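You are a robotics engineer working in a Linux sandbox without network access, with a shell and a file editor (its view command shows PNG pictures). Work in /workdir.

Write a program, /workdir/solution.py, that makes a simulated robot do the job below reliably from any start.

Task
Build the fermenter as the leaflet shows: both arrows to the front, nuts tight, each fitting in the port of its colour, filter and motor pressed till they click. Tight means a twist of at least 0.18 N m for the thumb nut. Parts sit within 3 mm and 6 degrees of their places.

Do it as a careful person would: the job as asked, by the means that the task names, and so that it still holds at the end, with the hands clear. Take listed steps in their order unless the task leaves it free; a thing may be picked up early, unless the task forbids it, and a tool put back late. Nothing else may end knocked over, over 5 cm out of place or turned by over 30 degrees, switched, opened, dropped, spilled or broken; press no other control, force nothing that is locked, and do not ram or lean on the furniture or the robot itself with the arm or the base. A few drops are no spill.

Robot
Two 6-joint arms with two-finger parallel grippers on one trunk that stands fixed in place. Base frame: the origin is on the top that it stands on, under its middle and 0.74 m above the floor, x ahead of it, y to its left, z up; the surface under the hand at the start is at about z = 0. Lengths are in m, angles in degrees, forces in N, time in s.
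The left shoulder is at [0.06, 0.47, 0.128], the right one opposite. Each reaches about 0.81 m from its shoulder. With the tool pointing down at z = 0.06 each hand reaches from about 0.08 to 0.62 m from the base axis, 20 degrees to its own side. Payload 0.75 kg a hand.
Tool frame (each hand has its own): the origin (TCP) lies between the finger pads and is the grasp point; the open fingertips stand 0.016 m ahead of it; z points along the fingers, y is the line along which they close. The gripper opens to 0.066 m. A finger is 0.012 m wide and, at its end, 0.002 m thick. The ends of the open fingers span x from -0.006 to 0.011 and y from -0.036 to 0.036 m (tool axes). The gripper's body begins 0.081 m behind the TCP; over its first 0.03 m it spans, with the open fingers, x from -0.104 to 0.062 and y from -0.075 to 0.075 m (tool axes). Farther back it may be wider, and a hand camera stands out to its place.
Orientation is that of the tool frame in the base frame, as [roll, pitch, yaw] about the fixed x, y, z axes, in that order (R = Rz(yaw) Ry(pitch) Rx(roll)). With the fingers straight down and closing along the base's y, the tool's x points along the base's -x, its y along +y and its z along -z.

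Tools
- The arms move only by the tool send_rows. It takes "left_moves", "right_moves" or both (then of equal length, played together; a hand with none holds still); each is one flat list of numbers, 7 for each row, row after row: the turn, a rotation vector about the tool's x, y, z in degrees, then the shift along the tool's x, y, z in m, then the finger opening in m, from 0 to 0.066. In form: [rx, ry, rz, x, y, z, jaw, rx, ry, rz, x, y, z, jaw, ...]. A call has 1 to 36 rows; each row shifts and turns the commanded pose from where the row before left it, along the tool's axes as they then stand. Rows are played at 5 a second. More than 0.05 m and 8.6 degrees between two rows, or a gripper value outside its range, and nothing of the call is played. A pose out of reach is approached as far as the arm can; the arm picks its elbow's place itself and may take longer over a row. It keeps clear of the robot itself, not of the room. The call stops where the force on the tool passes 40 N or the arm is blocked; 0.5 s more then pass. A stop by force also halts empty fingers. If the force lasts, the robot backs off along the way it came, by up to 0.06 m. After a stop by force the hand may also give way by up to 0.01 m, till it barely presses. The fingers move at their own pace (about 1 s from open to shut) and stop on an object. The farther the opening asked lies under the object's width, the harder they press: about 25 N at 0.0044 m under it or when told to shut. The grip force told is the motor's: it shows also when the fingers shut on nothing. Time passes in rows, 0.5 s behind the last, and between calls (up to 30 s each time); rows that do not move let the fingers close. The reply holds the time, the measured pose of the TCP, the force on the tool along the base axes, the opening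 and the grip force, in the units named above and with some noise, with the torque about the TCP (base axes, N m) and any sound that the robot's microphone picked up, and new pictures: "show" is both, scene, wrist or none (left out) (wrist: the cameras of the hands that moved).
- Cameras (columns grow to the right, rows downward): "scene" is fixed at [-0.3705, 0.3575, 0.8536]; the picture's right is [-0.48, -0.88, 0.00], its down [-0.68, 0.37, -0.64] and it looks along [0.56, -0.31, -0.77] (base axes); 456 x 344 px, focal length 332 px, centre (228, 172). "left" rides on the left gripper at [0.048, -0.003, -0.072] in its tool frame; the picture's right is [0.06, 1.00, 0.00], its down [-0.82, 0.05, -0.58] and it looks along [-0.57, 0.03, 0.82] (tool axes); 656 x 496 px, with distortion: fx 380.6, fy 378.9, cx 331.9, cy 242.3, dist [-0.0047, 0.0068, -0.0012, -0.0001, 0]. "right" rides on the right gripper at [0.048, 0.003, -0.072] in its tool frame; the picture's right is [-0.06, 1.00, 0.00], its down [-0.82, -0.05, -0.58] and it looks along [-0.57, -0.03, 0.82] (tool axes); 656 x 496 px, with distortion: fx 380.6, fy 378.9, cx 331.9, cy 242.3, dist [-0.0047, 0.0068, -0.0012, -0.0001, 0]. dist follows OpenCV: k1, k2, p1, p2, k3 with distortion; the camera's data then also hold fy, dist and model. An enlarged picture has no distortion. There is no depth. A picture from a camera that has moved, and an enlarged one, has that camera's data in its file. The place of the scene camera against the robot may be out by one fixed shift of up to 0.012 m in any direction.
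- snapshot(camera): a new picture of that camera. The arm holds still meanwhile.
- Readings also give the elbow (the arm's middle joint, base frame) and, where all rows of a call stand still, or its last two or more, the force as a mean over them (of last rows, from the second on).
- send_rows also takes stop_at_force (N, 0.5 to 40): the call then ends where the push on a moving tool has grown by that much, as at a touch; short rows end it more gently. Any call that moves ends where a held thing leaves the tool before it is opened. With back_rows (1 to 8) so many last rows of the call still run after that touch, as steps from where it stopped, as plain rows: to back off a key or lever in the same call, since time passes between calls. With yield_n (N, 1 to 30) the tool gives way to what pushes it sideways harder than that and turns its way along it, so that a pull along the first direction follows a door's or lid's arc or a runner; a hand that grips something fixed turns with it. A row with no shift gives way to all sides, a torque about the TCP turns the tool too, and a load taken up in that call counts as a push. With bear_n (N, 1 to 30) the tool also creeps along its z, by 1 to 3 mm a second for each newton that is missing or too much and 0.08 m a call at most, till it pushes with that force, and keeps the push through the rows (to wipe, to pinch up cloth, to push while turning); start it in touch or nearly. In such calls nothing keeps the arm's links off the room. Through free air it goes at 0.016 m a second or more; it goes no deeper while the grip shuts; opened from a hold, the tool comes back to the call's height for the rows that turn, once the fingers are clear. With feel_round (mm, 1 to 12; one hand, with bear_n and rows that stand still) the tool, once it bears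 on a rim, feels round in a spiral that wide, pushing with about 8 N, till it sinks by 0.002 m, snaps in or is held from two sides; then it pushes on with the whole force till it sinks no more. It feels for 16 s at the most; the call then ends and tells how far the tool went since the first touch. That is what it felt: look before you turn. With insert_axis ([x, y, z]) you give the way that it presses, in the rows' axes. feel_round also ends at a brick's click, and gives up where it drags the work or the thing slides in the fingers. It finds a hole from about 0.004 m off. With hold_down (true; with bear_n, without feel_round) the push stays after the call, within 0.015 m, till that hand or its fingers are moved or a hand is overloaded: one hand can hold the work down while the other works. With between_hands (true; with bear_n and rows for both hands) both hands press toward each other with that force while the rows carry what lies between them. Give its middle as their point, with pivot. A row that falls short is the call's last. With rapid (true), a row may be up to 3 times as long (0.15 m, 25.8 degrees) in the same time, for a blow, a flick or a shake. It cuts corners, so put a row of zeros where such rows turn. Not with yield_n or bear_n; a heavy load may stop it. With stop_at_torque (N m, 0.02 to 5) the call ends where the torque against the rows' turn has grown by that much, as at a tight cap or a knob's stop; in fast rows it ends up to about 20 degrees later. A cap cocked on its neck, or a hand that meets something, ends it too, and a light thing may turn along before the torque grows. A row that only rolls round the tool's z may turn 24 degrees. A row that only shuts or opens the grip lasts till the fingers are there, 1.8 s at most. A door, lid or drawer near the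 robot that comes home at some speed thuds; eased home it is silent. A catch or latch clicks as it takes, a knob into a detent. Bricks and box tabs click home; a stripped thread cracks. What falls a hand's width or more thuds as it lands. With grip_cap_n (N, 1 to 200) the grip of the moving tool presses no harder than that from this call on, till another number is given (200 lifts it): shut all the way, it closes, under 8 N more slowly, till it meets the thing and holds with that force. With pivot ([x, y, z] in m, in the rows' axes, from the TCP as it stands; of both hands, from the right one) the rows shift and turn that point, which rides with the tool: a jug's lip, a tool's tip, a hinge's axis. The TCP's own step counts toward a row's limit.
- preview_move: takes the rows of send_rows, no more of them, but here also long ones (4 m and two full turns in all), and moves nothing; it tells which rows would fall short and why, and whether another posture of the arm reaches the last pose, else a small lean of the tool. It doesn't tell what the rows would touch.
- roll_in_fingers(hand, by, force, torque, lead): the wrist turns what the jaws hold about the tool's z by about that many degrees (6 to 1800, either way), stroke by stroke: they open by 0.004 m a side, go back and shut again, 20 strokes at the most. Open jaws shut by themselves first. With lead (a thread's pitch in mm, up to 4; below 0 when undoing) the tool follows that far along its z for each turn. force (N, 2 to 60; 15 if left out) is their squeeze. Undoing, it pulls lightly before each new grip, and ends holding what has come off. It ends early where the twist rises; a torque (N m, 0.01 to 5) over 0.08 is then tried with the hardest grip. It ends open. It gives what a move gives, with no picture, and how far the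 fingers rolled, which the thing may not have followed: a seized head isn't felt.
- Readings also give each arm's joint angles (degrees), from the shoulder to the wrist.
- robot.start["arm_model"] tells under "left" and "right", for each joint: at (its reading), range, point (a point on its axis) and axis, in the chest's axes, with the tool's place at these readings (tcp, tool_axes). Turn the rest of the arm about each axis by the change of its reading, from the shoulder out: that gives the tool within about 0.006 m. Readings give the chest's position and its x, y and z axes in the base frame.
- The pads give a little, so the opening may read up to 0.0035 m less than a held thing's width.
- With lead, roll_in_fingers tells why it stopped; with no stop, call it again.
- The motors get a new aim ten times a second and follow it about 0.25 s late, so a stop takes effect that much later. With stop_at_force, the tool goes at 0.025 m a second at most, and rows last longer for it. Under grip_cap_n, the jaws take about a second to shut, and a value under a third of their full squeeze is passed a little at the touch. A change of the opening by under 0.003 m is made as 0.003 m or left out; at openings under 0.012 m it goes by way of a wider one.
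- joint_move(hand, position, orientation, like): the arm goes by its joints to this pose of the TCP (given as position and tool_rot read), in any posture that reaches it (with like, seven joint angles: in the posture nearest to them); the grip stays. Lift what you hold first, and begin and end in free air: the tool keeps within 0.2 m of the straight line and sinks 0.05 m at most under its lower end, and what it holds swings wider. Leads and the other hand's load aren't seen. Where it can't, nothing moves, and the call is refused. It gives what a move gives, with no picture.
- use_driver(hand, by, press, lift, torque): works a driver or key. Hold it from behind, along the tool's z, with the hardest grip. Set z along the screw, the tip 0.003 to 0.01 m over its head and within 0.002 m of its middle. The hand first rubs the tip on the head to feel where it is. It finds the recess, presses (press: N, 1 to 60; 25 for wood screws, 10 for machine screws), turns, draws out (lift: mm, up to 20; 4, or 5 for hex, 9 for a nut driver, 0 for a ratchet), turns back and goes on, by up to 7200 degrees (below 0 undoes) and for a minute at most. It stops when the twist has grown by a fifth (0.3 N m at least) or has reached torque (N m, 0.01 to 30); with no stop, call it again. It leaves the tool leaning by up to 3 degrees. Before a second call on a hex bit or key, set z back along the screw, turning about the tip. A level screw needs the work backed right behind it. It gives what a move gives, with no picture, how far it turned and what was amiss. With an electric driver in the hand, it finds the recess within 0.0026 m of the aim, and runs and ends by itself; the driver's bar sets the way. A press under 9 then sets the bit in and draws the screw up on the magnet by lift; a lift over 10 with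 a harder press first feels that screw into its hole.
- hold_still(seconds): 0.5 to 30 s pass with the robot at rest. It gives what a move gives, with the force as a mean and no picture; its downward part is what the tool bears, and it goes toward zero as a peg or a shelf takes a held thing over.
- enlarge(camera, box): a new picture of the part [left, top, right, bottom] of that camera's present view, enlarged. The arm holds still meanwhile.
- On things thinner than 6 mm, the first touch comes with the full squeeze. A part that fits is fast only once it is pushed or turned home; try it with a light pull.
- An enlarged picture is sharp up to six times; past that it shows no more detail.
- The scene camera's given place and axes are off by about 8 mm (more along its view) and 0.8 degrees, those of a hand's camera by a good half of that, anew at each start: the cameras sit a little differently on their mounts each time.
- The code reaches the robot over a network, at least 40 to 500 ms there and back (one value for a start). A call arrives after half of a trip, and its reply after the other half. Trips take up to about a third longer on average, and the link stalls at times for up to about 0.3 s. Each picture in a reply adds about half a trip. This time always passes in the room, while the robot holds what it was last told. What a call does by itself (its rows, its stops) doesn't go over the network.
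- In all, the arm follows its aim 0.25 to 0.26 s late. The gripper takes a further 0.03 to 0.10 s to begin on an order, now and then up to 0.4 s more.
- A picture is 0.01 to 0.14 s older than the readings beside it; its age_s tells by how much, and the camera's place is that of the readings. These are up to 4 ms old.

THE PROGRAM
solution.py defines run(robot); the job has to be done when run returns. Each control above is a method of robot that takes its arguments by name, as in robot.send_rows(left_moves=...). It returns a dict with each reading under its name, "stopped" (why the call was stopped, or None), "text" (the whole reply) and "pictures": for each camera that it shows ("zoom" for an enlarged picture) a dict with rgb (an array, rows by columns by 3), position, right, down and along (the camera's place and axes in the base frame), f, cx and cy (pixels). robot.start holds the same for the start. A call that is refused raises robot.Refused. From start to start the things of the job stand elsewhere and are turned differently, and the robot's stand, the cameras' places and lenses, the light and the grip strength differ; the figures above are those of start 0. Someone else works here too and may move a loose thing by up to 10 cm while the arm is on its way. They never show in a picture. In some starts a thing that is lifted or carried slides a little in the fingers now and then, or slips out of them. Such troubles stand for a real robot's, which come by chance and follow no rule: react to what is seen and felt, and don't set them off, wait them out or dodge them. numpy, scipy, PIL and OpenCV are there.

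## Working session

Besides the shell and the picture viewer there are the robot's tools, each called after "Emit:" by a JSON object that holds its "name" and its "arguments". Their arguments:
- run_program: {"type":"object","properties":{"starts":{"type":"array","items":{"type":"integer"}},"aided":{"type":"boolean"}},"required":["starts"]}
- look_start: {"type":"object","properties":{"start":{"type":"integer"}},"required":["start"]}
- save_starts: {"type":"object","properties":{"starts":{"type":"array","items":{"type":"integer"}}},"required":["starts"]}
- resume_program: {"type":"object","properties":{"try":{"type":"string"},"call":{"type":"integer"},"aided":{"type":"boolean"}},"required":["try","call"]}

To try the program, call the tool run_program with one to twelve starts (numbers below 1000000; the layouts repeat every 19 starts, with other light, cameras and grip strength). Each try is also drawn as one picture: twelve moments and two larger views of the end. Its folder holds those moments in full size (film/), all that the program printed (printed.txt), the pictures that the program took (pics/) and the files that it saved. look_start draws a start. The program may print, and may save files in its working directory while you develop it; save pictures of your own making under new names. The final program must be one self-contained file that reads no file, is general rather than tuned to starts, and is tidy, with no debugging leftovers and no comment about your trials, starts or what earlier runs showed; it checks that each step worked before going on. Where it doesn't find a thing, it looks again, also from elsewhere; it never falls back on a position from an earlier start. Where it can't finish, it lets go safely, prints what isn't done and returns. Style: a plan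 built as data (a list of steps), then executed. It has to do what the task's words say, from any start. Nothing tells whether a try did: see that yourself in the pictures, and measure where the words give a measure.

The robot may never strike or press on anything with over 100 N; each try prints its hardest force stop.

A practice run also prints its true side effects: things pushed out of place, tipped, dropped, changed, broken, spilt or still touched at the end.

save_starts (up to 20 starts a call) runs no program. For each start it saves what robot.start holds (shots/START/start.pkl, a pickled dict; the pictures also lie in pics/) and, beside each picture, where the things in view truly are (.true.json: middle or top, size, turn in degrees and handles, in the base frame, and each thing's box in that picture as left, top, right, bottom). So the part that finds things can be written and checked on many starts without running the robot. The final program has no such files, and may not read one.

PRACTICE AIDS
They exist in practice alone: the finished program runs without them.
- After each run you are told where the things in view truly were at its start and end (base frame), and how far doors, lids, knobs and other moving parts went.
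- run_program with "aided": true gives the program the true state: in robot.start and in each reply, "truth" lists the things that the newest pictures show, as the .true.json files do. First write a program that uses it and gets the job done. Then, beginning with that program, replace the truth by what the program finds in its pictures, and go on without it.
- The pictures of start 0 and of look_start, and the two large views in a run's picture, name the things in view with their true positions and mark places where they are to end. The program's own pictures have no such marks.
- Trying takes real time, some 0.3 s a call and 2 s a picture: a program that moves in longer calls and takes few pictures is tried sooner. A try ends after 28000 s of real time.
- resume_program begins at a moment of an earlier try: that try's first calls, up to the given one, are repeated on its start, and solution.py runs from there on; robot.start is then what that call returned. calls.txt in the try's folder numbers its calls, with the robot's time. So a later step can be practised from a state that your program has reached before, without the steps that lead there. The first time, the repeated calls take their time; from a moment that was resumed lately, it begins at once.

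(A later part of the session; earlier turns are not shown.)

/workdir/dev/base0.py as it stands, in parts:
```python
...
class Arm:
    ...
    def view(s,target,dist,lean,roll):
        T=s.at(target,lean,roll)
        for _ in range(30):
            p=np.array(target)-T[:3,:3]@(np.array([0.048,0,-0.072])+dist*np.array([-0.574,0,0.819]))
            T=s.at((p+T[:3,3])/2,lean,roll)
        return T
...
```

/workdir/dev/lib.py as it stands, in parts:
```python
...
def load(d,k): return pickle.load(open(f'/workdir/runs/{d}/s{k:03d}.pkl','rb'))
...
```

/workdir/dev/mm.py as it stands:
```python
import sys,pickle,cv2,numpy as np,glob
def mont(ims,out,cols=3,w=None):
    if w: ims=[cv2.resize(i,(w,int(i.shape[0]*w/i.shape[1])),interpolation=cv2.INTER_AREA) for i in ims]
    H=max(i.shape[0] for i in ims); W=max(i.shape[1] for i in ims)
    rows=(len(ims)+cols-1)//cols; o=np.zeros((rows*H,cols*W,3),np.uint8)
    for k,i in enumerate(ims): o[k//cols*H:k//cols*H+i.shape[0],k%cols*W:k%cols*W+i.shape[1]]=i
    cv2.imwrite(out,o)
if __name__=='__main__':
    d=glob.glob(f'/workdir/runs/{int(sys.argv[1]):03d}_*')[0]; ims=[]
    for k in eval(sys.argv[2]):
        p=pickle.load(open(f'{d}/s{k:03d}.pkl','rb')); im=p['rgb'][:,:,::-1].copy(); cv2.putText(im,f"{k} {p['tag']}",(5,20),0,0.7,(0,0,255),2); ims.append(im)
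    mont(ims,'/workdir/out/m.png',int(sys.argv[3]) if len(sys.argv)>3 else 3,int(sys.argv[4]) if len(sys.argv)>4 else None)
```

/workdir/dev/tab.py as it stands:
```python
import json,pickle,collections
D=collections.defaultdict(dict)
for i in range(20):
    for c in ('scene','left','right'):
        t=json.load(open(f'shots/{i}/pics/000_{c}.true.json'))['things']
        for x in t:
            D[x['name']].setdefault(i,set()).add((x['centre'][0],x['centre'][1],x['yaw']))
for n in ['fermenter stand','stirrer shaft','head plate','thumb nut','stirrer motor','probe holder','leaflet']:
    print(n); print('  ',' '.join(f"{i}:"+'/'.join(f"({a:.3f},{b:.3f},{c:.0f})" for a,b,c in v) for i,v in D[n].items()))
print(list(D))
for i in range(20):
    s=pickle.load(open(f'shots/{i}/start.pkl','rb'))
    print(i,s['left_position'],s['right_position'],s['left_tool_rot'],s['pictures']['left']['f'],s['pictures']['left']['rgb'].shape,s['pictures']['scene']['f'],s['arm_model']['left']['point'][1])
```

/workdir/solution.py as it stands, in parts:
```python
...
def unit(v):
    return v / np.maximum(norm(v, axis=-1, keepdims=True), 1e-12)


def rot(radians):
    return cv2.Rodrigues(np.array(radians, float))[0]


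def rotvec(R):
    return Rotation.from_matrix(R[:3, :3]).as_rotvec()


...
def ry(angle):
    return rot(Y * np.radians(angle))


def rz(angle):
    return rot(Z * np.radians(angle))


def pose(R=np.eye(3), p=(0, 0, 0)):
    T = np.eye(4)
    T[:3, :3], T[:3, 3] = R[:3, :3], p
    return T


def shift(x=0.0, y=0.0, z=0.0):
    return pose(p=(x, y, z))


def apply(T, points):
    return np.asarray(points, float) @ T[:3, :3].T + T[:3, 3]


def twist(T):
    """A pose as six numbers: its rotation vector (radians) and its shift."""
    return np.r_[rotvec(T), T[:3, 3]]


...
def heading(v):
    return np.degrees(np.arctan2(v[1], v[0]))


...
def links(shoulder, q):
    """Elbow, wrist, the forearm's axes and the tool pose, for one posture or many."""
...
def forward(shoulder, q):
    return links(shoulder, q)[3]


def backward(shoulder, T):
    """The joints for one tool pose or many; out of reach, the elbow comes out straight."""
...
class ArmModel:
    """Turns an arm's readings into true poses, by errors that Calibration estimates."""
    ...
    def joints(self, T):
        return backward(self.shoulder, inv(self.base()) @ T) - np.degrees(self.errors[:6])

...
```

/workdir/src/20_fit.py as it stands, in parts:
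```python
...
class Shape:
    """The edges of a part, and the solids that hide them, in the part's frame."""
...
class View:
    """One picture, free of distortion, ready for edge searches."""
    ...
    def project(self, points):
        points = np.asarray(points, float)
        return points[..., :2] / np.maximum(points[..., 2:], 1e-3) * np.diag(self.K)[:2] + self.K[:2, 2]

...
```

View /workdir/start0/pics/000_scene.png

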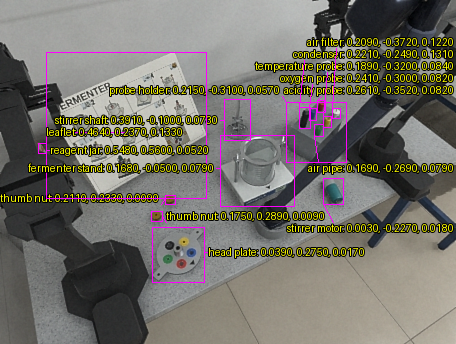

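```bash
cd /workdir && python dev/mm.py 4 "[0,4,11,13,17,25,34,38,44]" 3 520; python dev/tab.py 2>/dev/null | head -40; cat shots/0/pics/*scene*.true.json 2>/dev/null | head -c 3000; ls shots/0 shots/0/*
```

```text
fermenter stand
   0:(0.168,-0.050,-90) 3:(0.168,-0.050,-90) 4:(0.168,-0.050,-90) 5:(0.168,0.050,-90) 6:(0.168,-0.050,-90) 7:(0.168,-0.050,-90) 8:(0.168,0.050,-90) 10:(0.168,0.050,-90) 11:(0.168,-0.050,-90) 13:(0.168,-0.050,-90) 14:(0.168,-0.050,-90) 15:(0.168,0.000,-90) 16:(0.168,-0.050,-90) 17:(0.168,-0.050,-90) 18:(0.168,-0.050,-90)
stirrer shaft
   0:(0.391,-0.100,-80) 1:(0.278,0.176,-12) 2:(0.214,0.162,39) 3:(0.319,0.000,88) 4:(0.235,0.379,-152) 5:(0.190,0.284,-65) 6:(0.232,0.174,70) 7:(0.327,-0.113,-101) 8:(0.178,0.243,91) 9:(0.178,0.176,-61) 10:(0.249,0.254,-166) 11:(0.285,0.144,-175) 12:(0.196,0.166,-47) 13:(0.259,0.384,176) 14:(0.218,0.132,1) 15:(0.283,0.203,-88) 16:(0.270,0.135,80) 17:(0.229,0.133,-84) 18:(0.237,0.170,-19) 19:(0.391,-0.100,-80)
head plate
   0:(0.039,0.275,-65) 1:(0.060,0.198,100) 2:(0.012,0.250,-62) 3:(0.035,0.268,136) 4:(0.075,0.161,173) 5:(0.018,0.277,-114) 6:(0.046,0.160,17) 7:(0.163,0.149,3) 8:(0.017,0.275,98) 9:(0.019,0.228,85) 10:(0.070,0.265,-94) 11:(0.039,0.256,-74) 12:(0.037,0.250,-99) 13:(0.054,0.272,170) 14:(0.049,0.161,16) 15:(0.111,0.234,1) 16:(0.055,0.163,-18) 17:(0.025,0.225,-136) 18:(0.007,0.201,-75) 19:(0.039,0.275,-65)
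thumb nut
   0:(0.175,0.289,-161)/(0.211,0.233,49) 1:(0.180,0.295,129)/(0.150,0.347,-88) 2:(0.218,0.264,89)/(0.160,0.282,-53) 3:(0.279,0.190,96)/(0.234,0.250,66) 4:(0.091,0.279,98)/(0.218,0.209,161) 5:(0.240,0.378,77)/(0.184,0.400,147) 6:(0.229,0.340,-70)/(0.177,0.303,84) 7:(0.234,0.348,-93)/(0.182,0.303,40) 8:(0.257,0.323,74)/(0.212,0.407,-64) 9:(0.290,0.165,100)/(0.210,0.317,117) 10:(0.216,0.345,149)/(0.273,0.410,63) 11:(0.162,0.218,85)/(0.332,0.275,95) 12:(0.201,0.284,-112)/(0.151,0.304,-18) 13:(0.337,0.166,-173)/(0.188,0.174,-106) 14:(0.270,0.230,177)/(0.038,0.314,-43) 15:(0.326,0.373,102) 16:(0.222,0.244,103)/(0.310,0.289,-165) 17:(0.179,0.275,91)/(0.261,0.239,140) 18:(0.153,0.299,162) 19:(0.175,0.289,-161)/(0.211,0.233,49)
stirrer motor
   0:(0.003,-0.227,164) 1:(0.035,-0.254,71) 2:(0.020,-0.248,19) 3:(0.095,-0.195,20) 4:(0.009,-0.178,41) 5:(0.096,-0.184,106) 6:(0.002,-0.207,169) 7:(0.075,-0.282,-161) 8:(0.078,-0.283,-113) 9:(0.085,-0.265,-136) 10:(0.090,-0.189,-3) 11:(0.050,-0.288,-84) 12:(0.055,-0.258,-122) 13:(0.010,-0.248,104) 14:(0.065,-0.276,156) 15:(0.018,-0.292,89) 16:(0.120,-0.234,-83) 17:(0.033,-0.251,29) 18:(0.006,-0.214,-126) 19:(0.003,-0.227,164)
probe holder
   0:(0.215,-0.310,-69) 1:(0.213,-0.338,-84) 2:(0.252,-0.294,-79) 3:(0.228,-0.273,-89) 4:(0.220,-0.304,-126) 5:(0.288,-0.238,-72) 6:(0.252,-0.293,-119) 7:(0.261,-0.308,-114) 8:(0.237,-0.191,-73) 9:(0.265,-0.355,-78) 10:(0.292,-0.246,-54) 11:(0.293,-0.272,-119) 12:(0.318,-0.333,-83) 13:(0.257,-0.267,-67) 14:(0.301,-0.319,-63) 15:(0.219,-0.280,-74) 16:(0.300,-0.264,-105) 17:(0.335,-0.229,-81) 18:(0.282,-0.337,-55) 19:(0.215,-0.310,-69)
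leaflet
   0:(0.464,0.237,-76) 1:(0.491,0.164,-85) 2:(0.505,0.167,-90) 3:(0.502,0.177,-88) 4:(0.458,0.154,-104) 5:(0.452,0.331,-76) 6:(0.479,0.138,-83) 7:(0.463,0.222,-95) 8:(0.405,0.369,-88) 9:(0.501,0.212,-94) 10:(0.455,0.292,-90) 11:(0.504,0.219,-85) 13:(0.510,0.163,-92) 14:(0.432,0.197,-90) 15:(0.487,0.298,-85) 16:(0.480,0.122,-79) 17:(0.473,0.201,-85) 18:(0.435,0.264,-89) 19:(0.464,0.237,-76)
['stirrer shaft', 'head plate', 'acidity probe', 'oxygen probe', 'temperature probe', 'air pipe', 'condenser', 'thumb nut', 'air filter', 'stirrer motor', 'probe holder', 'reagent jar cap', 'leaflet', 'reagent jar', 'fermenter stand', 'glass slide carton']
0 [0.3001, 0.4705, 0.3143] [0.2999, -0.3643, 0.3192] [-180.0, -0.8, -180.0] 380.6 (496, 656, 3) 331.9 [0.06, 0.47, 0.0]
1 [0.3959, 0.4692, 0.2615] [0.344, -0.4582, 0.2674] [179.9, -0.9, -180.0] 380.6 (496, 656, 3) 472.6 [0.06, 0.47, 0.0]
2 [0.3002, 0.4698, 0.3116] [0.2734, -0.3776, 0.3154] [179.9, -0.7, 180.0] 380.6 (496, 656, 3) 353.7 [0.06, 0.47, 0.0]
3 [0.3007, 0.4695, 0.325] [0.2696, -0.3205, 0.355] [179.9, -0.6, -180.0] 380.6 (496, 656, 3) 318.6 [0.06, 0.47, 0.0]
4 [0.3005, 0.4704, 0.3245] [0.2708, -0.3196, 0.3585] [179.9, -0.7, 179.8] 380.6 (496, 656, 3) 358.5 [0.06, 0.47, 0.0]
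5 [0.3403, 0.094, 0.2657] [0.3219, -0.1445, 0.2662] [179.3, -0.5, 179.8] 380.6 (496, 656, 3) 364.3 [0.06, 0.47, 0.0]
6 [0.3958, 0.4711, 0.261] [0.3111, -0.3209, 0.2673] [-179.9, -0.8, -179.9] 380.6 (496, 656, 3) 360.6 [0.06, 0.47, 0.0]
7 [0.3004, 0.4696, 0.3223] [0.3071, -0.3435, 0.3262] [180.0, -0.7, 180.0] 380.6 (496, 656, 3) 339.8 [0.06, 0.47, 0.0]
8 [0.2805, 0.0664, 0.2661] [0.3423, -0.2385, 0.2667] [179.3, -0.4, 179.7] 380.6 (496, 656, 3) 343.1 [0.06, 0.47, 0.0]
9 [0.3957, 0.4704, 0.2613] [0.3846, -0.4398, 0.2672] [-179.9, -0.9, 180.0] 380.6 (496, 656, 3) 327.7 [0.06, 0.47, 0.0]
10 [0.3385, 0.0977, 0.2655] [0.3098, -0.1687, 0.2659] [179.3, -0.7, 179.7] 380.6 (496, 656, 3) 436.1 [0.06, 0.47, 0.0]
11 [0.3959, 0.4691, 0.2616] [0.3646, -0.3165, 0.2673] [179.9, -0.9, 179.9] 380.6 (496, 656, 3) 348.1 [0.06, 0.47, 0.0]
12 [0.3002, 0.4706, 0.3065] [0.3518, -0.433, 0.3112] [179.9, -0.7, 179.8] 380.6 (496, 656, 3) 320.9 [0.06, 0.47, 0.0]
13 [0.3001, 0.47, 0.3074] [0.2811, -0.2151, 0.3122] [179.9, -0.7, 180.0] 380.6 (496, 656, 3) 356.4 [0.06, 0.47, 0.0]
14 [0.3003, 0.47, 0.3244] [0.2513, -0.3351, 0.3577] [179.9, -0.7, 179.9] 380.6 (496, 656, 3) 405.3 [0.06, 0.47, 0.0]
15 [0.2855, 0.041, 0.2656] [0.3021, -0.2898, 0.3009] [179.2, -0.4, 179.8] 380.6 (496, 656, 3) 472.6 [0.06, 0.47, 0.0]
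16 [0.286, 0.0363, 0.2657] [0.2704, -0.2275, 0.3329] [179.2, -0.4, 179.7] 380.6 (496, 656, 3) 325.1 [0.06, 0.47, 0.0]
17 [0.286, 0.0367, 0.2655] [0.3112, -0.2784, 0.302] [179.2, -0.4, 179.7] 380.6 (496, 656, 3) 396.0 [0.06, 0.47, 0.0]
18 [0.3005, 0.4697, 0.3247] [0.2878, -0.304, 0.3388] [179.8, -0.7, 180.0] 380.6 (496, 656, 3) 337.1 [0.06, 0.47, 0.0]
19 [0.2999, 0.4706, 0.3109] [0.3404, -0.4461, 0.3155] [-179.9, -0.8, -180.0] 380.6 (496, 656, 3) 302.5 [0.06, 0.47, 0.0]
{"time_s": 0.0, "things": [{"name": "stirrer shaft", "centre": [0.391, -0.1, 0.073], "size": [0.094, 0.094, 0.146], "yaw": -80.0, "tilt": 0, "foot_top_z": [0.0, 0.146], "box": [224, 99, 250, 140]}, {"name": "head plate", "centre": [0.039, 0.275, 0.017], "size": [0.18, 0.12, 0.034], "yaw": -65.0, "tilt": 0, "foot_top_z": [0.0, 0.034], "box": [152, 227, 204, 282]}, {"name": "acidity probe", "centre": [0.261, -0.352, 0.082], "size": [0.02, 0.02, 0.125], "yaw": -69.0, "tilt": 0, "foot_top_z": [0.019, 0.144], "box": [317, 100, 325, 112]}, {"name": "oxygen probe", "centre": [0.241, -0.3, 0.082], "size": [0.02, 0.02, 0.125], "yaw": -69.0, "tilt": 0, "foot_top_z": [0.019, 0.144], "box": [309, 108, 316, 120]}, {"name": "temperature probe", "centre": [0.189, -0.32, 0.084], "size": [0.02, 0.02, 0.12], "yaw": -69.0, "tilt": 0, "foot_top_z": [0.024, 0.144], "box": [323, 116, 331, 127]}, {"name": "air pipe", "centre": [0.169, -0.269, 0.079], "size": [0.02, 0.02, 0.13], "yaw": -69.0, "tilt": 0, "foot_top_z": [0.014, 0.144], "box": [314, 124, 323, 136]}, {"name": "condenser", "centre": [0.221, -0.249, 0.131], "size": [0.023, 0.023, 0.094], "yaw": -69.0, "tilt": 0, "foot_top_z": [0.084, 0.178], "box": [299, 107, 310, 128]}, {"name": "thumb nut", "centre": [0.211, 0.233, 0.009], "size": [0.027, 0.027, 0.017], "yaw": 49.0, "tilt":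 0, "foot_top_z": [0.0, 0.017], "box": [165, 195, 175, 204]}, {"name": "thumb nut", "centre": [0.175, 0.289, 0.009], "size": [0.027, 0.027, 0.017], "yaw": -161.0, "tilt": 0, "foot_top_z": [0.0, 0.017], "box": [151, 211, 162, 221]}, {"name": "air filter", "centre": [0.209, -0.372, 0.122], "size": [0.025, 0.025, 0.035], "yaw": 111.0, "tilt": 0, "foot_top_z": [0.104, 0.139], "box": [332, 108, 340, 118]}, {"name": "stirrer motor", "centre": [0.003, -0.227, 0.018], "size": [0.036, 0.036, 0.083], "yaw": 164.0, "tilt": 90, "foot_top_z": [0.0, 0.036], "box": [323, 178, 343, 204]}, {"name": "probe holder", "centre": [0.215, -0.31, 0.057], "size": [0.17, 0.11, 0.113], "yaw": -69.0, "tilt": 0, "foot_top_z": [0.0, 0.113], "box": [286, 102, 346, 162]}, {"name": "reagent jar cap", "centre": [0.548, 0.56, 0.098], "size": [0.053, 0.053, 0.018], "yaw": -75.0, "tilt": 0, "foot_top_z": [0.089, 0.107]}, {"name": "leaflet", "centre": [0.464, 0.237, 0.133], "size": [0.42, 0.193, 0.265], "yaw": -76.0, "tilt": 0, "foot_top_z": [0.0, 0.265], "box": [46, 52, 206, 198]}, {"name": "reagent jar", "centre": [0.548, 0.56, 0.052], "size": [0.066, 0.066, 0.103], "yaw": -75.0, "tilt": 0, "foot_top_z": [0.0, 0.103], "box": [38, 143, 46, 153]}, {"name": "fermenter stand", "centre": [0.168, -0.05, 0.079], "size": [0.19, 0.16, 0.159], "yaw": -90.0, "tilt": 0, "foot_top_z": [0.0, 0.159], "box": [220, 135, 294, 206]}]}shots/0/start.pkl

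shots/0:
pics
start.pkl

shots/0/pics:
000_left.json
000_left.png
000_left.true.json
000_right.json
000_right.png
000_right.true.json
000_scene.json
000_scene.png
000_scene.true.json
```

View /workdir/out/m.png

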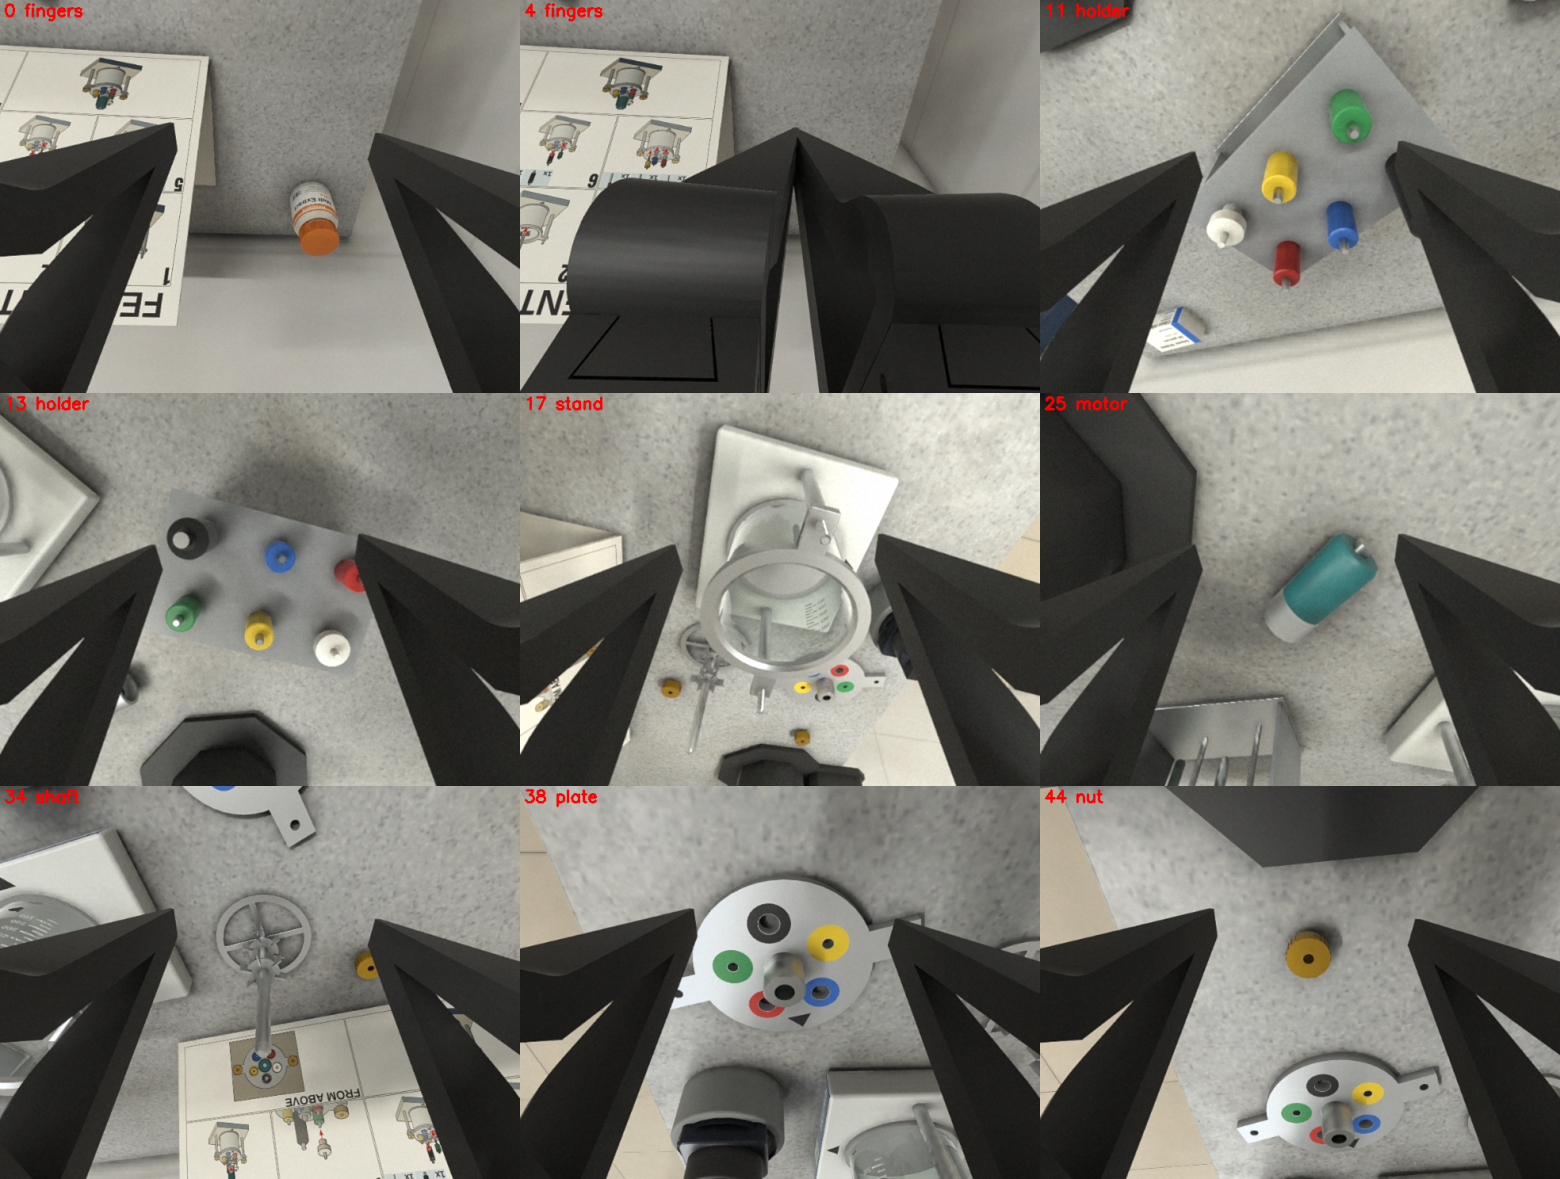

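```bash
cd /workdir && python - <<'E'
import pickle,numpy as np
s=pickle.load(open('shots/0/start.pkl','rb'))
print(s.keys()); print(s['arm_model']['left']); p=s['pictures']['left']; print({k:v for k,v in p.items() if k!='rgb'})
E
python dev/mm.py 4 "[46,47,35,36]" 2 656; cat runs/006_start0/calls.txt | head -5; ls runs/006_start0
```

```text
dict_keys(['stopped', 'text', 'time_s', 'left_position', 'left_tool_rot', 'left_contact_force', 'left_torque', 'left_width', 'left_grasp_force', 'left_joint angles', 'left_elbow', 'right_position', 'right_tool_rot', 'right_contact_force', 'right_torque', 'right_width', 'right_grasp_force', 'right_joint angles', 'right_elbow', 'chest position', 'chest axes', 'pictures', 'arm_model'])
{'at': [-0.18, -19.7, 0.0, 93.52, 0.04, 107.01, -0.23], 'range': [[-175.0, 175.0], [-104.0, 70.0], [0.0, 0.0], [2.0, 178.0], [-175.0, 175.0], [-105.0, 126.0], [-175.0, 175.0]], 'point': [[0.06, 0.47, -0.048], [0.06, 0.47, 0.0], [0.06, 0.47, 0.0], [0.015, 0.4699, 0.3026], [0.207, 0.4705, 0.3583], [0.3031, 0.4708, 0.3861], [0.3016, 0.4707, 0.2814]], 'axis': [[0.0, 0.0, -1.0], [-0.0032, 1.0, 0.0], [0.0, 0.0, 0.0], [-0.0032, 1.0, 0.0], [-0.9604, -0.0031, -0.2785], [-0.003, 1.0, -0.0007], [0.0146, 0.0007, 0.9999]], 'slides': [False, False, False, False, False, False, False], 'tcp': [0.3002, 0.4706, 0.1864], 'tool_axes': [[-0.9999, 0.0003, 0.0138], [0.0003, 1.0, -0.0007], [-0.0138, -0.0007, -0.9999]]}
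{'position': array([0.2548, 0.4685, 0.3854]), 'right': array([-0.0596,  0.9982,  0.    ]), 'down': array([0.8249, 0.0492, 0.5631]), 'along': array([ 0.5621,  0.0336, -0.8264]), 'f': 380.6, 'cx': 331.9, 'cy': 242.3, 'fy': 378.9, 'dist': array([-0.0047,  0.0068, -0.0012, -0.0001,  0.    ]), 'model': 'radial', 'age_s': 0.11}
1 1.3 s joint_move
2 2.1 s send_rows
3 8.7 s send_rows
4 9.6 s send_rows
5 10.6 s send_rows
calls.txt
film
film.png
log.pkl
pics
printed.txt
solution.py
```

View /workdir/out/m.png

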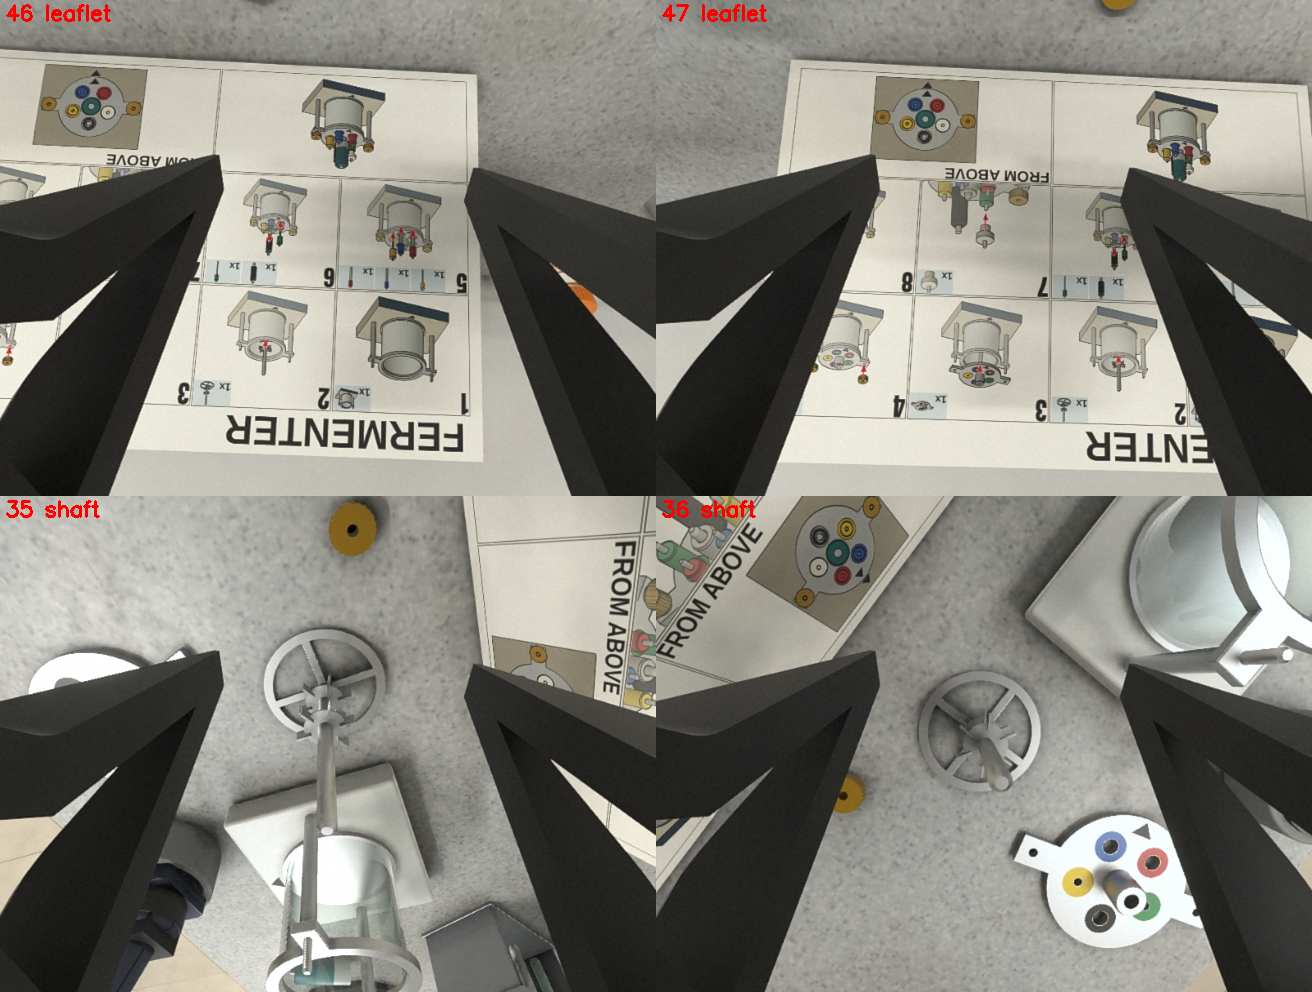

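```bash
cd /workdir && cat > src/45_room.py <<'E'
# ------------------------------------------------------- the hand and the room

OPEN = 0.066
FINGER_EDGE = np.array([[0.0135, 0.0188, -0.015], [0.0086, 0.0019, 0.016], [0.0086, 0, 0.016],
                        [-0.001, 0, 0.016], [-0.024, 0.0065, -0.035]])


def finger_edge(width, side):
    """A finger's outline as the hand's own camera sees it, in the tool frame."""
    return (FINGER_EDGE + width / 2 * Y) * (1, side, 1)


def finger_shape(width):
    shape = Shape()
    for side in (-1, 1):
        edge = finger_edge(width, side)
        for a, b, inward, n in zip(edge, edge[1:], (-side * Y, -X, side * Y, side * Y), (24, 2, 12, 24)):
            shape.add(a + np.outer((np.arange(n) + 0.5) / n, b - a), unit(b - a), inward, "dark")
    return shape


def finger_mask(view, mount, width):
    """The pixels that the fingers and their carriages cover."""
    mask = np.zeros(view.blind.shape, np.uint8)
    for side in (-1, 1):
        edge = view.project(apply(inv(mount), finger_edge(width, side)))
        carriage = edge[0] + (edge[1] - edge[0]) * 0.05
        root = edge[3] + (edge[4] - edge[3]) * 3
        border = side * 2 * view.size[0]
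        outline = [(border, carriage[1]), carriage, *edge[1:], root, (border, root[1])]
        cv2.fillPoly(mask, [np.rint(outline).astype(np.int32)], 1)
    return cv2.dilate(mask, np.ones((9, 9))) > 0


def hand_balls(width):
    """Balls (x, y, z, radius) that fill the hand, in the tool frame."""
    balls = [(0.052, 0, -0.08, 0.015), (-0.095, 0, -0.119, 0.03), (-0.06, 0, -0.13, 0.024),
             (-0.005, 0, -0.135, 0.04), (0, 0, -0.175, 0.04)]
    balls += [(x, y, -0.093, 0.018) for x in (-0.027, 0.010) for y in np.linspace(-0.06, 0.06, 7)]
    for back in (-0.0148, -0.011, -0.006, 0, 0.008, 0.018, 0.03, 0.043, 0.056, 0.069):
        half = np.interp(back, [-0.016, 0.042, 0.075], [0.001, 0.0123, 0.014])
        low = np.interp(back, [-0.016, 0.035, 0.056], [-0.001, -0.024, -0.029])
        high = np.interp(back, [-0.016, 0.048], [0.0086, 0.0255])
        balls += [(x, side * (width / 2 + half), -back, half)
                  for x in np.linspace(low + half, high - half, 3) for side in (-1, 1)]
    return np.array(balls)


def arm_balls(shoulder, postures, carried):
    """Centres and radii of the balls of an arm in many postures, with those its tool carries."""
    elbow, wrist, _, T = links(shoulder, postures)
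    along = np.linspace(0.2, 1, 5)[:, None]
    centres = np.concatenate([shoulder + along * (elbow - shoulder)[:, None],
                              elbow[:, None] + along * (wrist - elbow)[:, None],
                              carried[:, :3] @ np.swapaxes(T[:, :3, :3], 1, 2) + T[:, None, :3, 3]], axis=1)
    return centres, np.r_[np.full(10, 0.045), carried[:, 3]]


class Bulk:
    """The space that a thing takes up: upright drums and blocks in its frame."""

    def __init__(self, drums=(), blocks=()):
        self.drums, self.blocks = drums, blocks  # (x, low, high, radius) and (low corner, high corner)

    def distance(self, points):
        gaps = [np.stack([np.hypot(points[..., 0] - x, points[..., 1]) - radius,
                          np.abs(points[..., 2] - (low + high) / 2) - (high - low) / 2], -1)
                for x, low, high, radius in self.drums]
        gaps += [np.maximum(low - points, points - high) for low, high in self.blocks]
        return np.min([norm(np.maximum(gap, 0), axis=-1) + np.minimum(gap.max(-1), 0) for gap in gaps], axis=0)

    def balls(self):
        balls = []
        for x, low, high, radius in self.drums:
            size = min(radius, (high - low) / 2)
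            for z in np.linspace(low + size, high - size, 1 + int(np.ceil((high - low - 2 * size) / 0.012))):
                for a in np.linspace(0, 2 * np.pi, 1 + int(np.ceil(12 * (1 - size / radius))), endpoint=False):
                    balls.append((x + (radius - size) * np.cos(a), (radius - size) * np.sin(a), z, size))
        return np.array(balls)


E
cat > src/50_arm.py <<'E'
# ------------------------------------------------------------------- an arm


class Trouble(Exception):
    """A step did not go as it should."""


def eased(count):
    """Shares of a way, for so many rows, that start and end gently."""
    return (1 - np.cos(np.pi * np.arange(1, count + 1) / count)) / 2


def between(A, B, shares):
    """Poses on the straight way from A to B."""
    turn = rotvec(inv(A) @ B)
    return np.array([pose(A[:3, :3] @ rot(s * turn), A[:3, 3] + s * (B - A)[:3, 3]) for s in shares])


def steps_between(poses):
    """The turns (degrees) and shifts that lead from each pose to the next."""
    steps = inv(poses[:-1]) @ poses[1:]
    return np.c_[np.degrees(Rotation.from_matrix(steps[:, :3, :3]).as_rotvec()), steps[:, :3, 3]]


class Arm:
    """Brings one tool to true poses in spite of its joints' sag and friction."""

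    SAG = np.array([0, -0.7, -0.5, 0, 0, 0])  # how far a joint's command lies from where it comes to
    FRICTION = np.array([0.22, 0.5, 0.38, 0.26, 0.28, 0.28])  # and how much further before it moves

    def __init__(self, robot, side):
        self.robot, self.side, self.jaw, self.load = robot, side, OPEN, None
        self.shoulder = np.add(robot.start["chest position"], robot.start["arm_model"][side]["point"][1])
        self.read(robot.start)
        camera = View(robot.start["pictures"][side]).told
        self.model = ArmModel(self.shoulder, inv(forward(self.shoulder, self.q)) @ camera)
        self.sag, self.aim = self.SAG, self.q + self.SAG

    def read(self, reply):
        R = Rotation.from_euler("xyz", reply[self.side + "_tool_rot"], degrees=True).as_matrix()
        self.q = backward(self.shoulder, pose(R, reply[self.side + "_position"]))
        self.width = reply[self.side + "_width"]
        self.force = np.array(reply[self.side + "_contact_force"])
        return reply

    def tool(self):
        return self.model.tool(self.q)

    def send(self, rows, **options):
        rows = np.c_[rows, np.full(len(rows), self.jaw)]
        return self.read(self.robot.send_rows(**{self.side + "_moves": rows.ravel().tolist()}, **options))

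    def grip(self, jaw, **options):
        self.jaw = jaw
        return self.send(np.zeros((1, 6)), **options)

    def forget_aim(self):
        """After the robot has moved by itself, takes the command to lie where the arm is."""
        self.sag, self.aim = self.SAG, self.q + self.SAG

    def follow(self, postures, free=True, **options):
        """Leads the joints through postures; in free air it also learns their present sag."""
        before, lead, aims, anchor = self.q, self.aim - self.q, [self.aim], self.q
        for posture in postures:
            moving = np.abs(posture - anchor) > 0.05
            lead = np.where(moving, self.sag + self.FRICTION * np.sign(posture - anchor), lead)
            anchor = np.where(moving, posture, anchor)
            aims.append(anchor + lead)
        rows, self.aim = steps_between(forward(self.shoulder, np.array(aims))), aims[-1]
        for part in np.array_split(rows, int(np.ceil(len(rows) / 36))):
            reply = self.send(part, **options)
            if reply["stopped"]:
                self.forget_aim()
                return reply
        if free:
            lag, way = self.aim - self.q, np.sign(lead - self.sag)
            dragged = ((self.q - before) * way > 0.06) & (np.abs(self.q - before) < 8)
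            self.sag = np.where(dragged, lag - way * self.FRICTION,
                                np.clip(self.sag, lag - self.FRICTION, lag + self.FRICTION))
        return reply

    def line(self, T, pace=0.012, **options):
        """Goes straight to a pose, at a mean of pace metres a row."""
        step = twist(inv(self.tool()) @ T)
        count = int(np.ceil(max(norm(step[3:]) / pace, np.degrees(norm(step[:3])) / 4, 1)))
        return self.follow(self.model.joints(between(self.tool(), T, eased(count))), **options)

    def settle(self, T, tip=(0, 0, 0), within=0.0005):
        """Corrects until a point of the tool frame is where the pose T has it."""
        for _ in range(7):
            miss = apply(T, tip) - apply(self.tool(), tip)
            if max(norm(miss[:2]), abs(miss[2]) / 2, norm(rotvec(inv(T) @ self.tool())) / 20) < within:
                return
            self.line(T)


E
cat > dev/e1.py <<'E'
import pickle
def run(robot):
    log=[]
    for side,p in (('right',(0.17,-0.06,0.27)),('left',(0.22,0.22,0.25))):
        a=Arm(robot,side)
        az=heading(np.array(p)-a.shoulder)
        T=pose(rz(az)@ry(180-8)@rz(20),p)
        Th=shift(z=0.04)@T
        a.line(shift(z=0.02)@a.tool(),0.02)
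        qg=a.model.joints(Th); n=int(np.abs(qg-a.q).max()/3.5)+2
        a.follow(a.q+eased(n)[:,None]*(qg-a.q))
        tip=np.array([0,0,0.1])
        def rep(tag,T):
            m=(apply(T,tip)-apply(a.tool(),tip))*1000
            print(side[0],tag,m.round(1),(a.model.joints(T)-a.q).round(2),a.sag.round(2))
        np.set_printoptions(linewidth=200,suppress=True)
        rep('arrive',Th)
        a.line(T); rep('line',T)
        for k in range(3): a.line(T); rep('s',T)
        for d in ((0.002,0.001,0),(-0.001,0.002,0)):
            T=shift(*d)@T
            for k in range(3): a.line(T); rep('d%d'%k,T)
        for k in range(4):
            T=shift(z=-0.004)@T; a.line(T); rep('down',T)
        T=shift(z=-0.03)@T; a.line(T,0.005); rep('down30',T)
        T=shift(z=0.06)@T; a.line(T,0.005); rep('up60',T)
        a.line(pose(rz(az)@ry(180),a.shoulder+rz(az)@(0.25,0,0.17)),0.02)
E
cat src/*.py dev/e1.py > solution.py
```

```text
(no output)
```

Emit:
{"name": "run_program", "arguments": {"starts": [14]}}

```text
start 14: the program ran to its end; ended at 52 s after 38 calls; force stops 0; side effects: none; picture: runs/007_start14/film.png
truly, at the start (base frame, m): stirrer shaft middle [0.218, 0.132, 0.073], turned 1.0 degrees; head plate middle [0.049, 0.161, 0.017], turned 16.0 degrees; acidity probe middle [0.351, -0.355, 0.082], turned -63.0 degrees; oxygen probe middle [0.326, -0.306, 0.082], turned -63.0 degrees; temperature probe middle [0.276, -0.332, 0.084], turned -63.0 degrees; air pipe middle [0.251, -0.283, 0.079], turned -63.0 degrees; condenser middle [0.301, -0.257, 0.131], turned -63.0 degrees; thumb nut middle [0.038, 0.314, 0.009], turned -43.0 degrees; thumb nut middle [0.27, 0.23, 0.009], turned 177.0 degrees; air filter middle [0.301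, -0.381, 0.122], turned 117.0 degrees; stirrer motor middle [0.065, -0.276, 0.018], turned 156.0 degrees; probe holder middle [0.301, -0.319, 0.057], turned -63.0 degrees; reagent jar cap middle [0.548, 0.56, 0.098], turned -75.0 degrees; reagent jar middle [0.548, 0.56, 0.052], turned -75.0 degrees; leaflet middle [0.432, 0.197, 0.133], turned -90.0 degrees; fermenter stand middle [0.168, -0.05, 0.079], turned -90.0 degrees
truly, at the end (base frame, m): stirrer shaft middle [0.218, 0.132, 0.073], turned 1.0 degrees; head plate middle [0.049, 0.161, 0.017], turned 16.0 degrees; acidity probe middle [0.351, -0.355, 0.082], turned -63.0 degrees; oxygen probe middle [0.326, -0.306, 0.082], turned -63.0 degrees; temperature probe middle [0.276, -0.332, 0.084], turned -63.0 degrees; air pipe middle [0.251, -0.283, 0.079], turned -63.0 degrees; condenser middle [0.301, -0.257, 0.131], turned -63.0 degrees; thumb nut middle [0.038, 0.314, 0.009], turned -43.0 degrees; thumb nut middle [0.27, 0.23, 0.009], turned 177.0 degrees; air filter middle [0.301, -0.381, 0.122], turned 117.0 degrees; stirrer motor middle [0.065, -0.276, 0.018], turned 156.0 degrees; probe holder middle [0.301, -0.319, 0.057], turned -63.0 degrees; leaflet middle [0.432, 0.197, 0.133], turned -90.0 degrees; fermenter stand middle [0.168, -0.05, 0.079], turned -90.0 degrees
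09 -1.07 -0.62 -0.34  0.01  0.21]
r d1 [-0.6  0.1  0.8] [ 0.14 -0.19  0.13 -0.1  -0.12 -0.17] [ 0.23 -1.31 -0.49 -0.44 -0.11  0.04]
r d2 [-0.8 -1.   1.1] [-0.06 -0.17  0.02  0.19  0.18 -0.15] [ 0.17 -1.48 -0.48 -0.24  0.08 -0.11]
r down [ 1.6 -0.2 -0.8] [ 0.01 -0.12  0.33 -0.32 -0.33  0.09] [ 0.18 -1.6  -0.15 -0.56 -0.25 -0.02]
r down [-2.   0.6 -0.6] [ 0.11 -0.01  0.13  0.25 -0.12  0.11] [ 0.28 -1.61 -0.02 -0.31 -0.37  0.09]
r down [ 2.1 -0.8  0.1] [-0.37  0.26 -0.41  0.12  0.44 -0.45] [-0.09 -1.35 -0.43 -0.19  0.06 -0.36]
r down [-0.6  0.   0.1] [ 0.31  0.19 -0.32 -0.36  0.32  0.42] [ 0.22 -1.16 -0.75 -0.55  0.38  0.06]
r down30 [-0.4  0.7 -0.7] [ 0.02 -0.05  0.22  0.07 -0.32  0.2 ] [ 0.22 -1.18 -0.53 -0.45  0.06  0.23]
r up60 [ 0.6  1.2 -1.5] [-0.11  0.03  0.27  0.11 -0.46 -0.  ] [ 0.09 -1.2  -0.53 -0.36  0.06  0.21]
l arrive [ 0.6  1.1 -0.6] [-0.55 -0.18  0.29  0.77 -0.16 -0.63] [-0.55 -0.92 -0.43  0.77  0.09 -0.07]
l line [-0.8 -1.7 -1.5] [-0.1   0.16  0.15 -0.21 -0.33 -0.42] [-0.64 -0.77 -0.28  0.56 -0.23 -0.49]
l s [0.4 1.2 0.6] [ 0.14  0.04 -0.17  0.05  0.32 -0.19] [-0.5  -0.73 -0.44  0.61  0.09 -0.68]
l s [ 1.2 -1.2  1.3] [-0.16 -0.21  0.01  0.24 -0.34  0.26] [-0.66 -0.97 -0.44  0.81 -0.26 -0.42]
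l s [-1.5  0.2 -1.5] [ 0.1   0.13  0.12 -0.33  0.08 -0.19] [-0.56 -0.84 -0.32  0.48 -0.18 -0.62]
l d0 [ 0.8 -0.5  1.1] [ 0.17  0.08 -0.27 -0.1   0.1   0.13] [-0.39 -0.76 -0.6   0.38 -0.07 -0.49]
l d1 [0.4 0.2 0.3] [-0.15 -0.08  0.02  0.24 -0.05 -0.11] [-0.54 -0.84 -0.58  0.62 -0.12 -0.6 ]
l d2 [ 0.5  0.1 -0.9] [ 0.47  0.13  0.05 -0.39 -0.07  0.46] [-0.07 -0.72 -0.58  0.23 -0.12 -0.13]
l d0 [ 0.3 -0.3 -1.2] [-0.4   0.02  0.21  0.42 -0.28 -0.46] [-0.47 -0.7  -0.36  0.65 -0.4  -0.6 ]
l d1 [-0.8  0.1 -1.2] [-0.06  0.12  0.09 -0.06  0.02 -0.09] [-0.53 -0.6  -0.28  0.59 -0.38 -0.68]
l d2 [0.8 2.1 2.7] [ 0.23 -0.2  -0.34  0.1   0.57  0.48] [-0.3  -0.8  -0.62  0.7   0.17 -0.2 ]
l down [-2.2 -2.5 -1. ] [-0.48  0.22 -0.01 -0.12 -0.13 -0.8 ] [-0.78 -0.58 -0.63  0.57  0.04 -1.01]
l down [ 1.4  0.4 -0.2] [ 0.32 -0.04  0.09 -0.07 -0.17  0.58] [-0.46 -0.62 -0.54  0.5  -0.13 -0.42]
l down [0.3 0.4 0.3] [-0.23 -0.03 -0.03  0.33  0.05 -0.5 ] [-0.69 -0.65 -0.57  0.83 -0.09 -0.93]
l down [-1.2  0.  -0.3] [ 0.11  0.07 -0.04 -0.31  0.17  0.12] [-0.58 -0.55 -0.61  0.52  0.09 -0.81]
l down30 [0.8 0.9 0.8] [ 0.2  -0.11 -0.05  0.01  0.13  0.26] [-0.42 -0.69 -0.67  0.53  0.22 -0.55]
l up60 [ 0.6 -1.2  0.8] [-0.25  0.07 -0.2   0.22 -0.07 -0.2 ] [-0.68 -0.62 -0.87  0.74  0.22 -0.76]
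```

```bash
cd /workdir && cat > dev/e1.py <<'E'
import pickle
def run(robot):
    log=[]
    np.set_printoptions(linewidth=200,suppress=True)
    for side,p in (('right',(0.2,-0.06,0.27)),):
        a=Arm(robot,side)
        az=heading(np.array(p)-a.shoulder)
        T=pose(rz(az)@ry(180-8)@rz(20),p)
        a.read(robot.joint_move(hand=side,position=list(p),orientation=Rotation.from_matrix(T[:3,:3]).as_euler('xyz',degrees=True).tolist()))
        q0=backward(a.shoulder,T); a.aim=q0.copy()
        def go(d,hold=0):
            n=q0+d
            rows=steps_between(forward(a.shoulder,np.array([a.aim]+[n]*(1+hold)))); a.aim=n
            r=a.send(rows); j=np.delete(r[side+'_joint angles'],2)
            log.append((d*np.ones(6),a.q-q0,j-q0,r['time_s'],hold))
        go(0); go(0); go(0,10)
        for d in list(np.arange(0.15,1.3,0.15))+list(np.arange(1.05,-1.3,-0.15))+list(np.arange(-1.05,0.1,0.15)): go(d)
        for d in (0.5,0.5,-0.5,-0.5,0.3,0.3,-0.3,-0.3,1,1,-1,-1,0,0): go(d)
        go(0,15)
    pickle.dump(log,open('log.pkl','wb'))
E
cat src/*.py dev/e1.py > solution.py
```

```text
(no output)
```

Emit:
{"name": "run_program", "arguments": {"starts": [14], "aided": true}}

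```text
start 14: the program ran to its end; ended at 53 s after 51 calls; force stops 0; side effects: none; picture: runs/008_start14/film.png
truly, at the start (base frame, m): stirrer shaft middle [0.218, 0.132, 0.073], turned 1.0 degrees; head plate middle [0.049, 0.161, 0.017], turned 16.0 degrees; acidity probe middle [0.351, -0.355, 0.082], turned -63.0 degrees; oxygen probe middle [0.326, -0.306, 0.082], turned -63.0 degrees; temperature probe middle [0.276, -0.332, 0.084], turned -63.0 degrees; air pipe middle [0.251, -0.283, 0.079], turned -63.0 degrees; condenser middle [0.301, -0.257, 0.131], turned -63.0 degrees; thumb nut middle [0.038, 0.314, 0.009], turned -43.0 degrees; thumb nut middle [0.27, 0.23, 0.009], turned 177.0 degrees; air filter middle [0.301, -0.381, 0.122], turned 117.0 degrees; stirrer motor middle [0.065, -0.276, 0.018], turned 156.0 degrees; probe holder middle [0.301, -0.319, 0.057], turned -63.0 degrees; reagent jar cap middle [0.548, 0.56, 0.098], turned -75.0 degrees; reagent jar middle [0.548, 0.56, 0.052], turned -75.0 degrees; leaflet middle [0.432, 0.197, 0.133], turned -90.0 degrees; fermenter stand middle [0.168, -0.05, 0.079], turned -90.0 degrees
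truly, at the end (base frame, m): stirrer shaft middle [0.218, 0.132, 0.073], turned 1.0 degrees; head plate middle [0.049, 0.161, 0.017], turned 16.0 degrees; oxygen probe middle [0.326, -0.306, 0.082], turned -63.0 degrees; temperature probe middle [0.276, -0.332, 0.084], turned -63.0 degrees; air pipe middle [0.251, -0.283, 0.079], turned -63.0 degrees; condenser middle [0.301, -0.257, 0.131], turned -63.0 degrees; thumb nut middle [0.038, 0.314, 0.009], turned -43.0 degrees; thumb nut middle [0.27, 0.23, 0.009], turned 177.0 degrees; stirrer motor middle [0.065, -0.276, 0.018], turned 156.0 degrees; fermenter stand middle [0.168, -0.05, 0.079], turned -90.0 degrees; probe holder middle [0.301, -0.319, 0.057], turned -63.0 degrees; reagent jar cap middle [0.548, 0.56, 0.098], turned -75.0 degrees; reagent jar middle [0.548, 0.56, 0.052], turned -75.0 degrees; leaflet middle [0.432, 0.197, 0.133], turned -90.0 degrees
```

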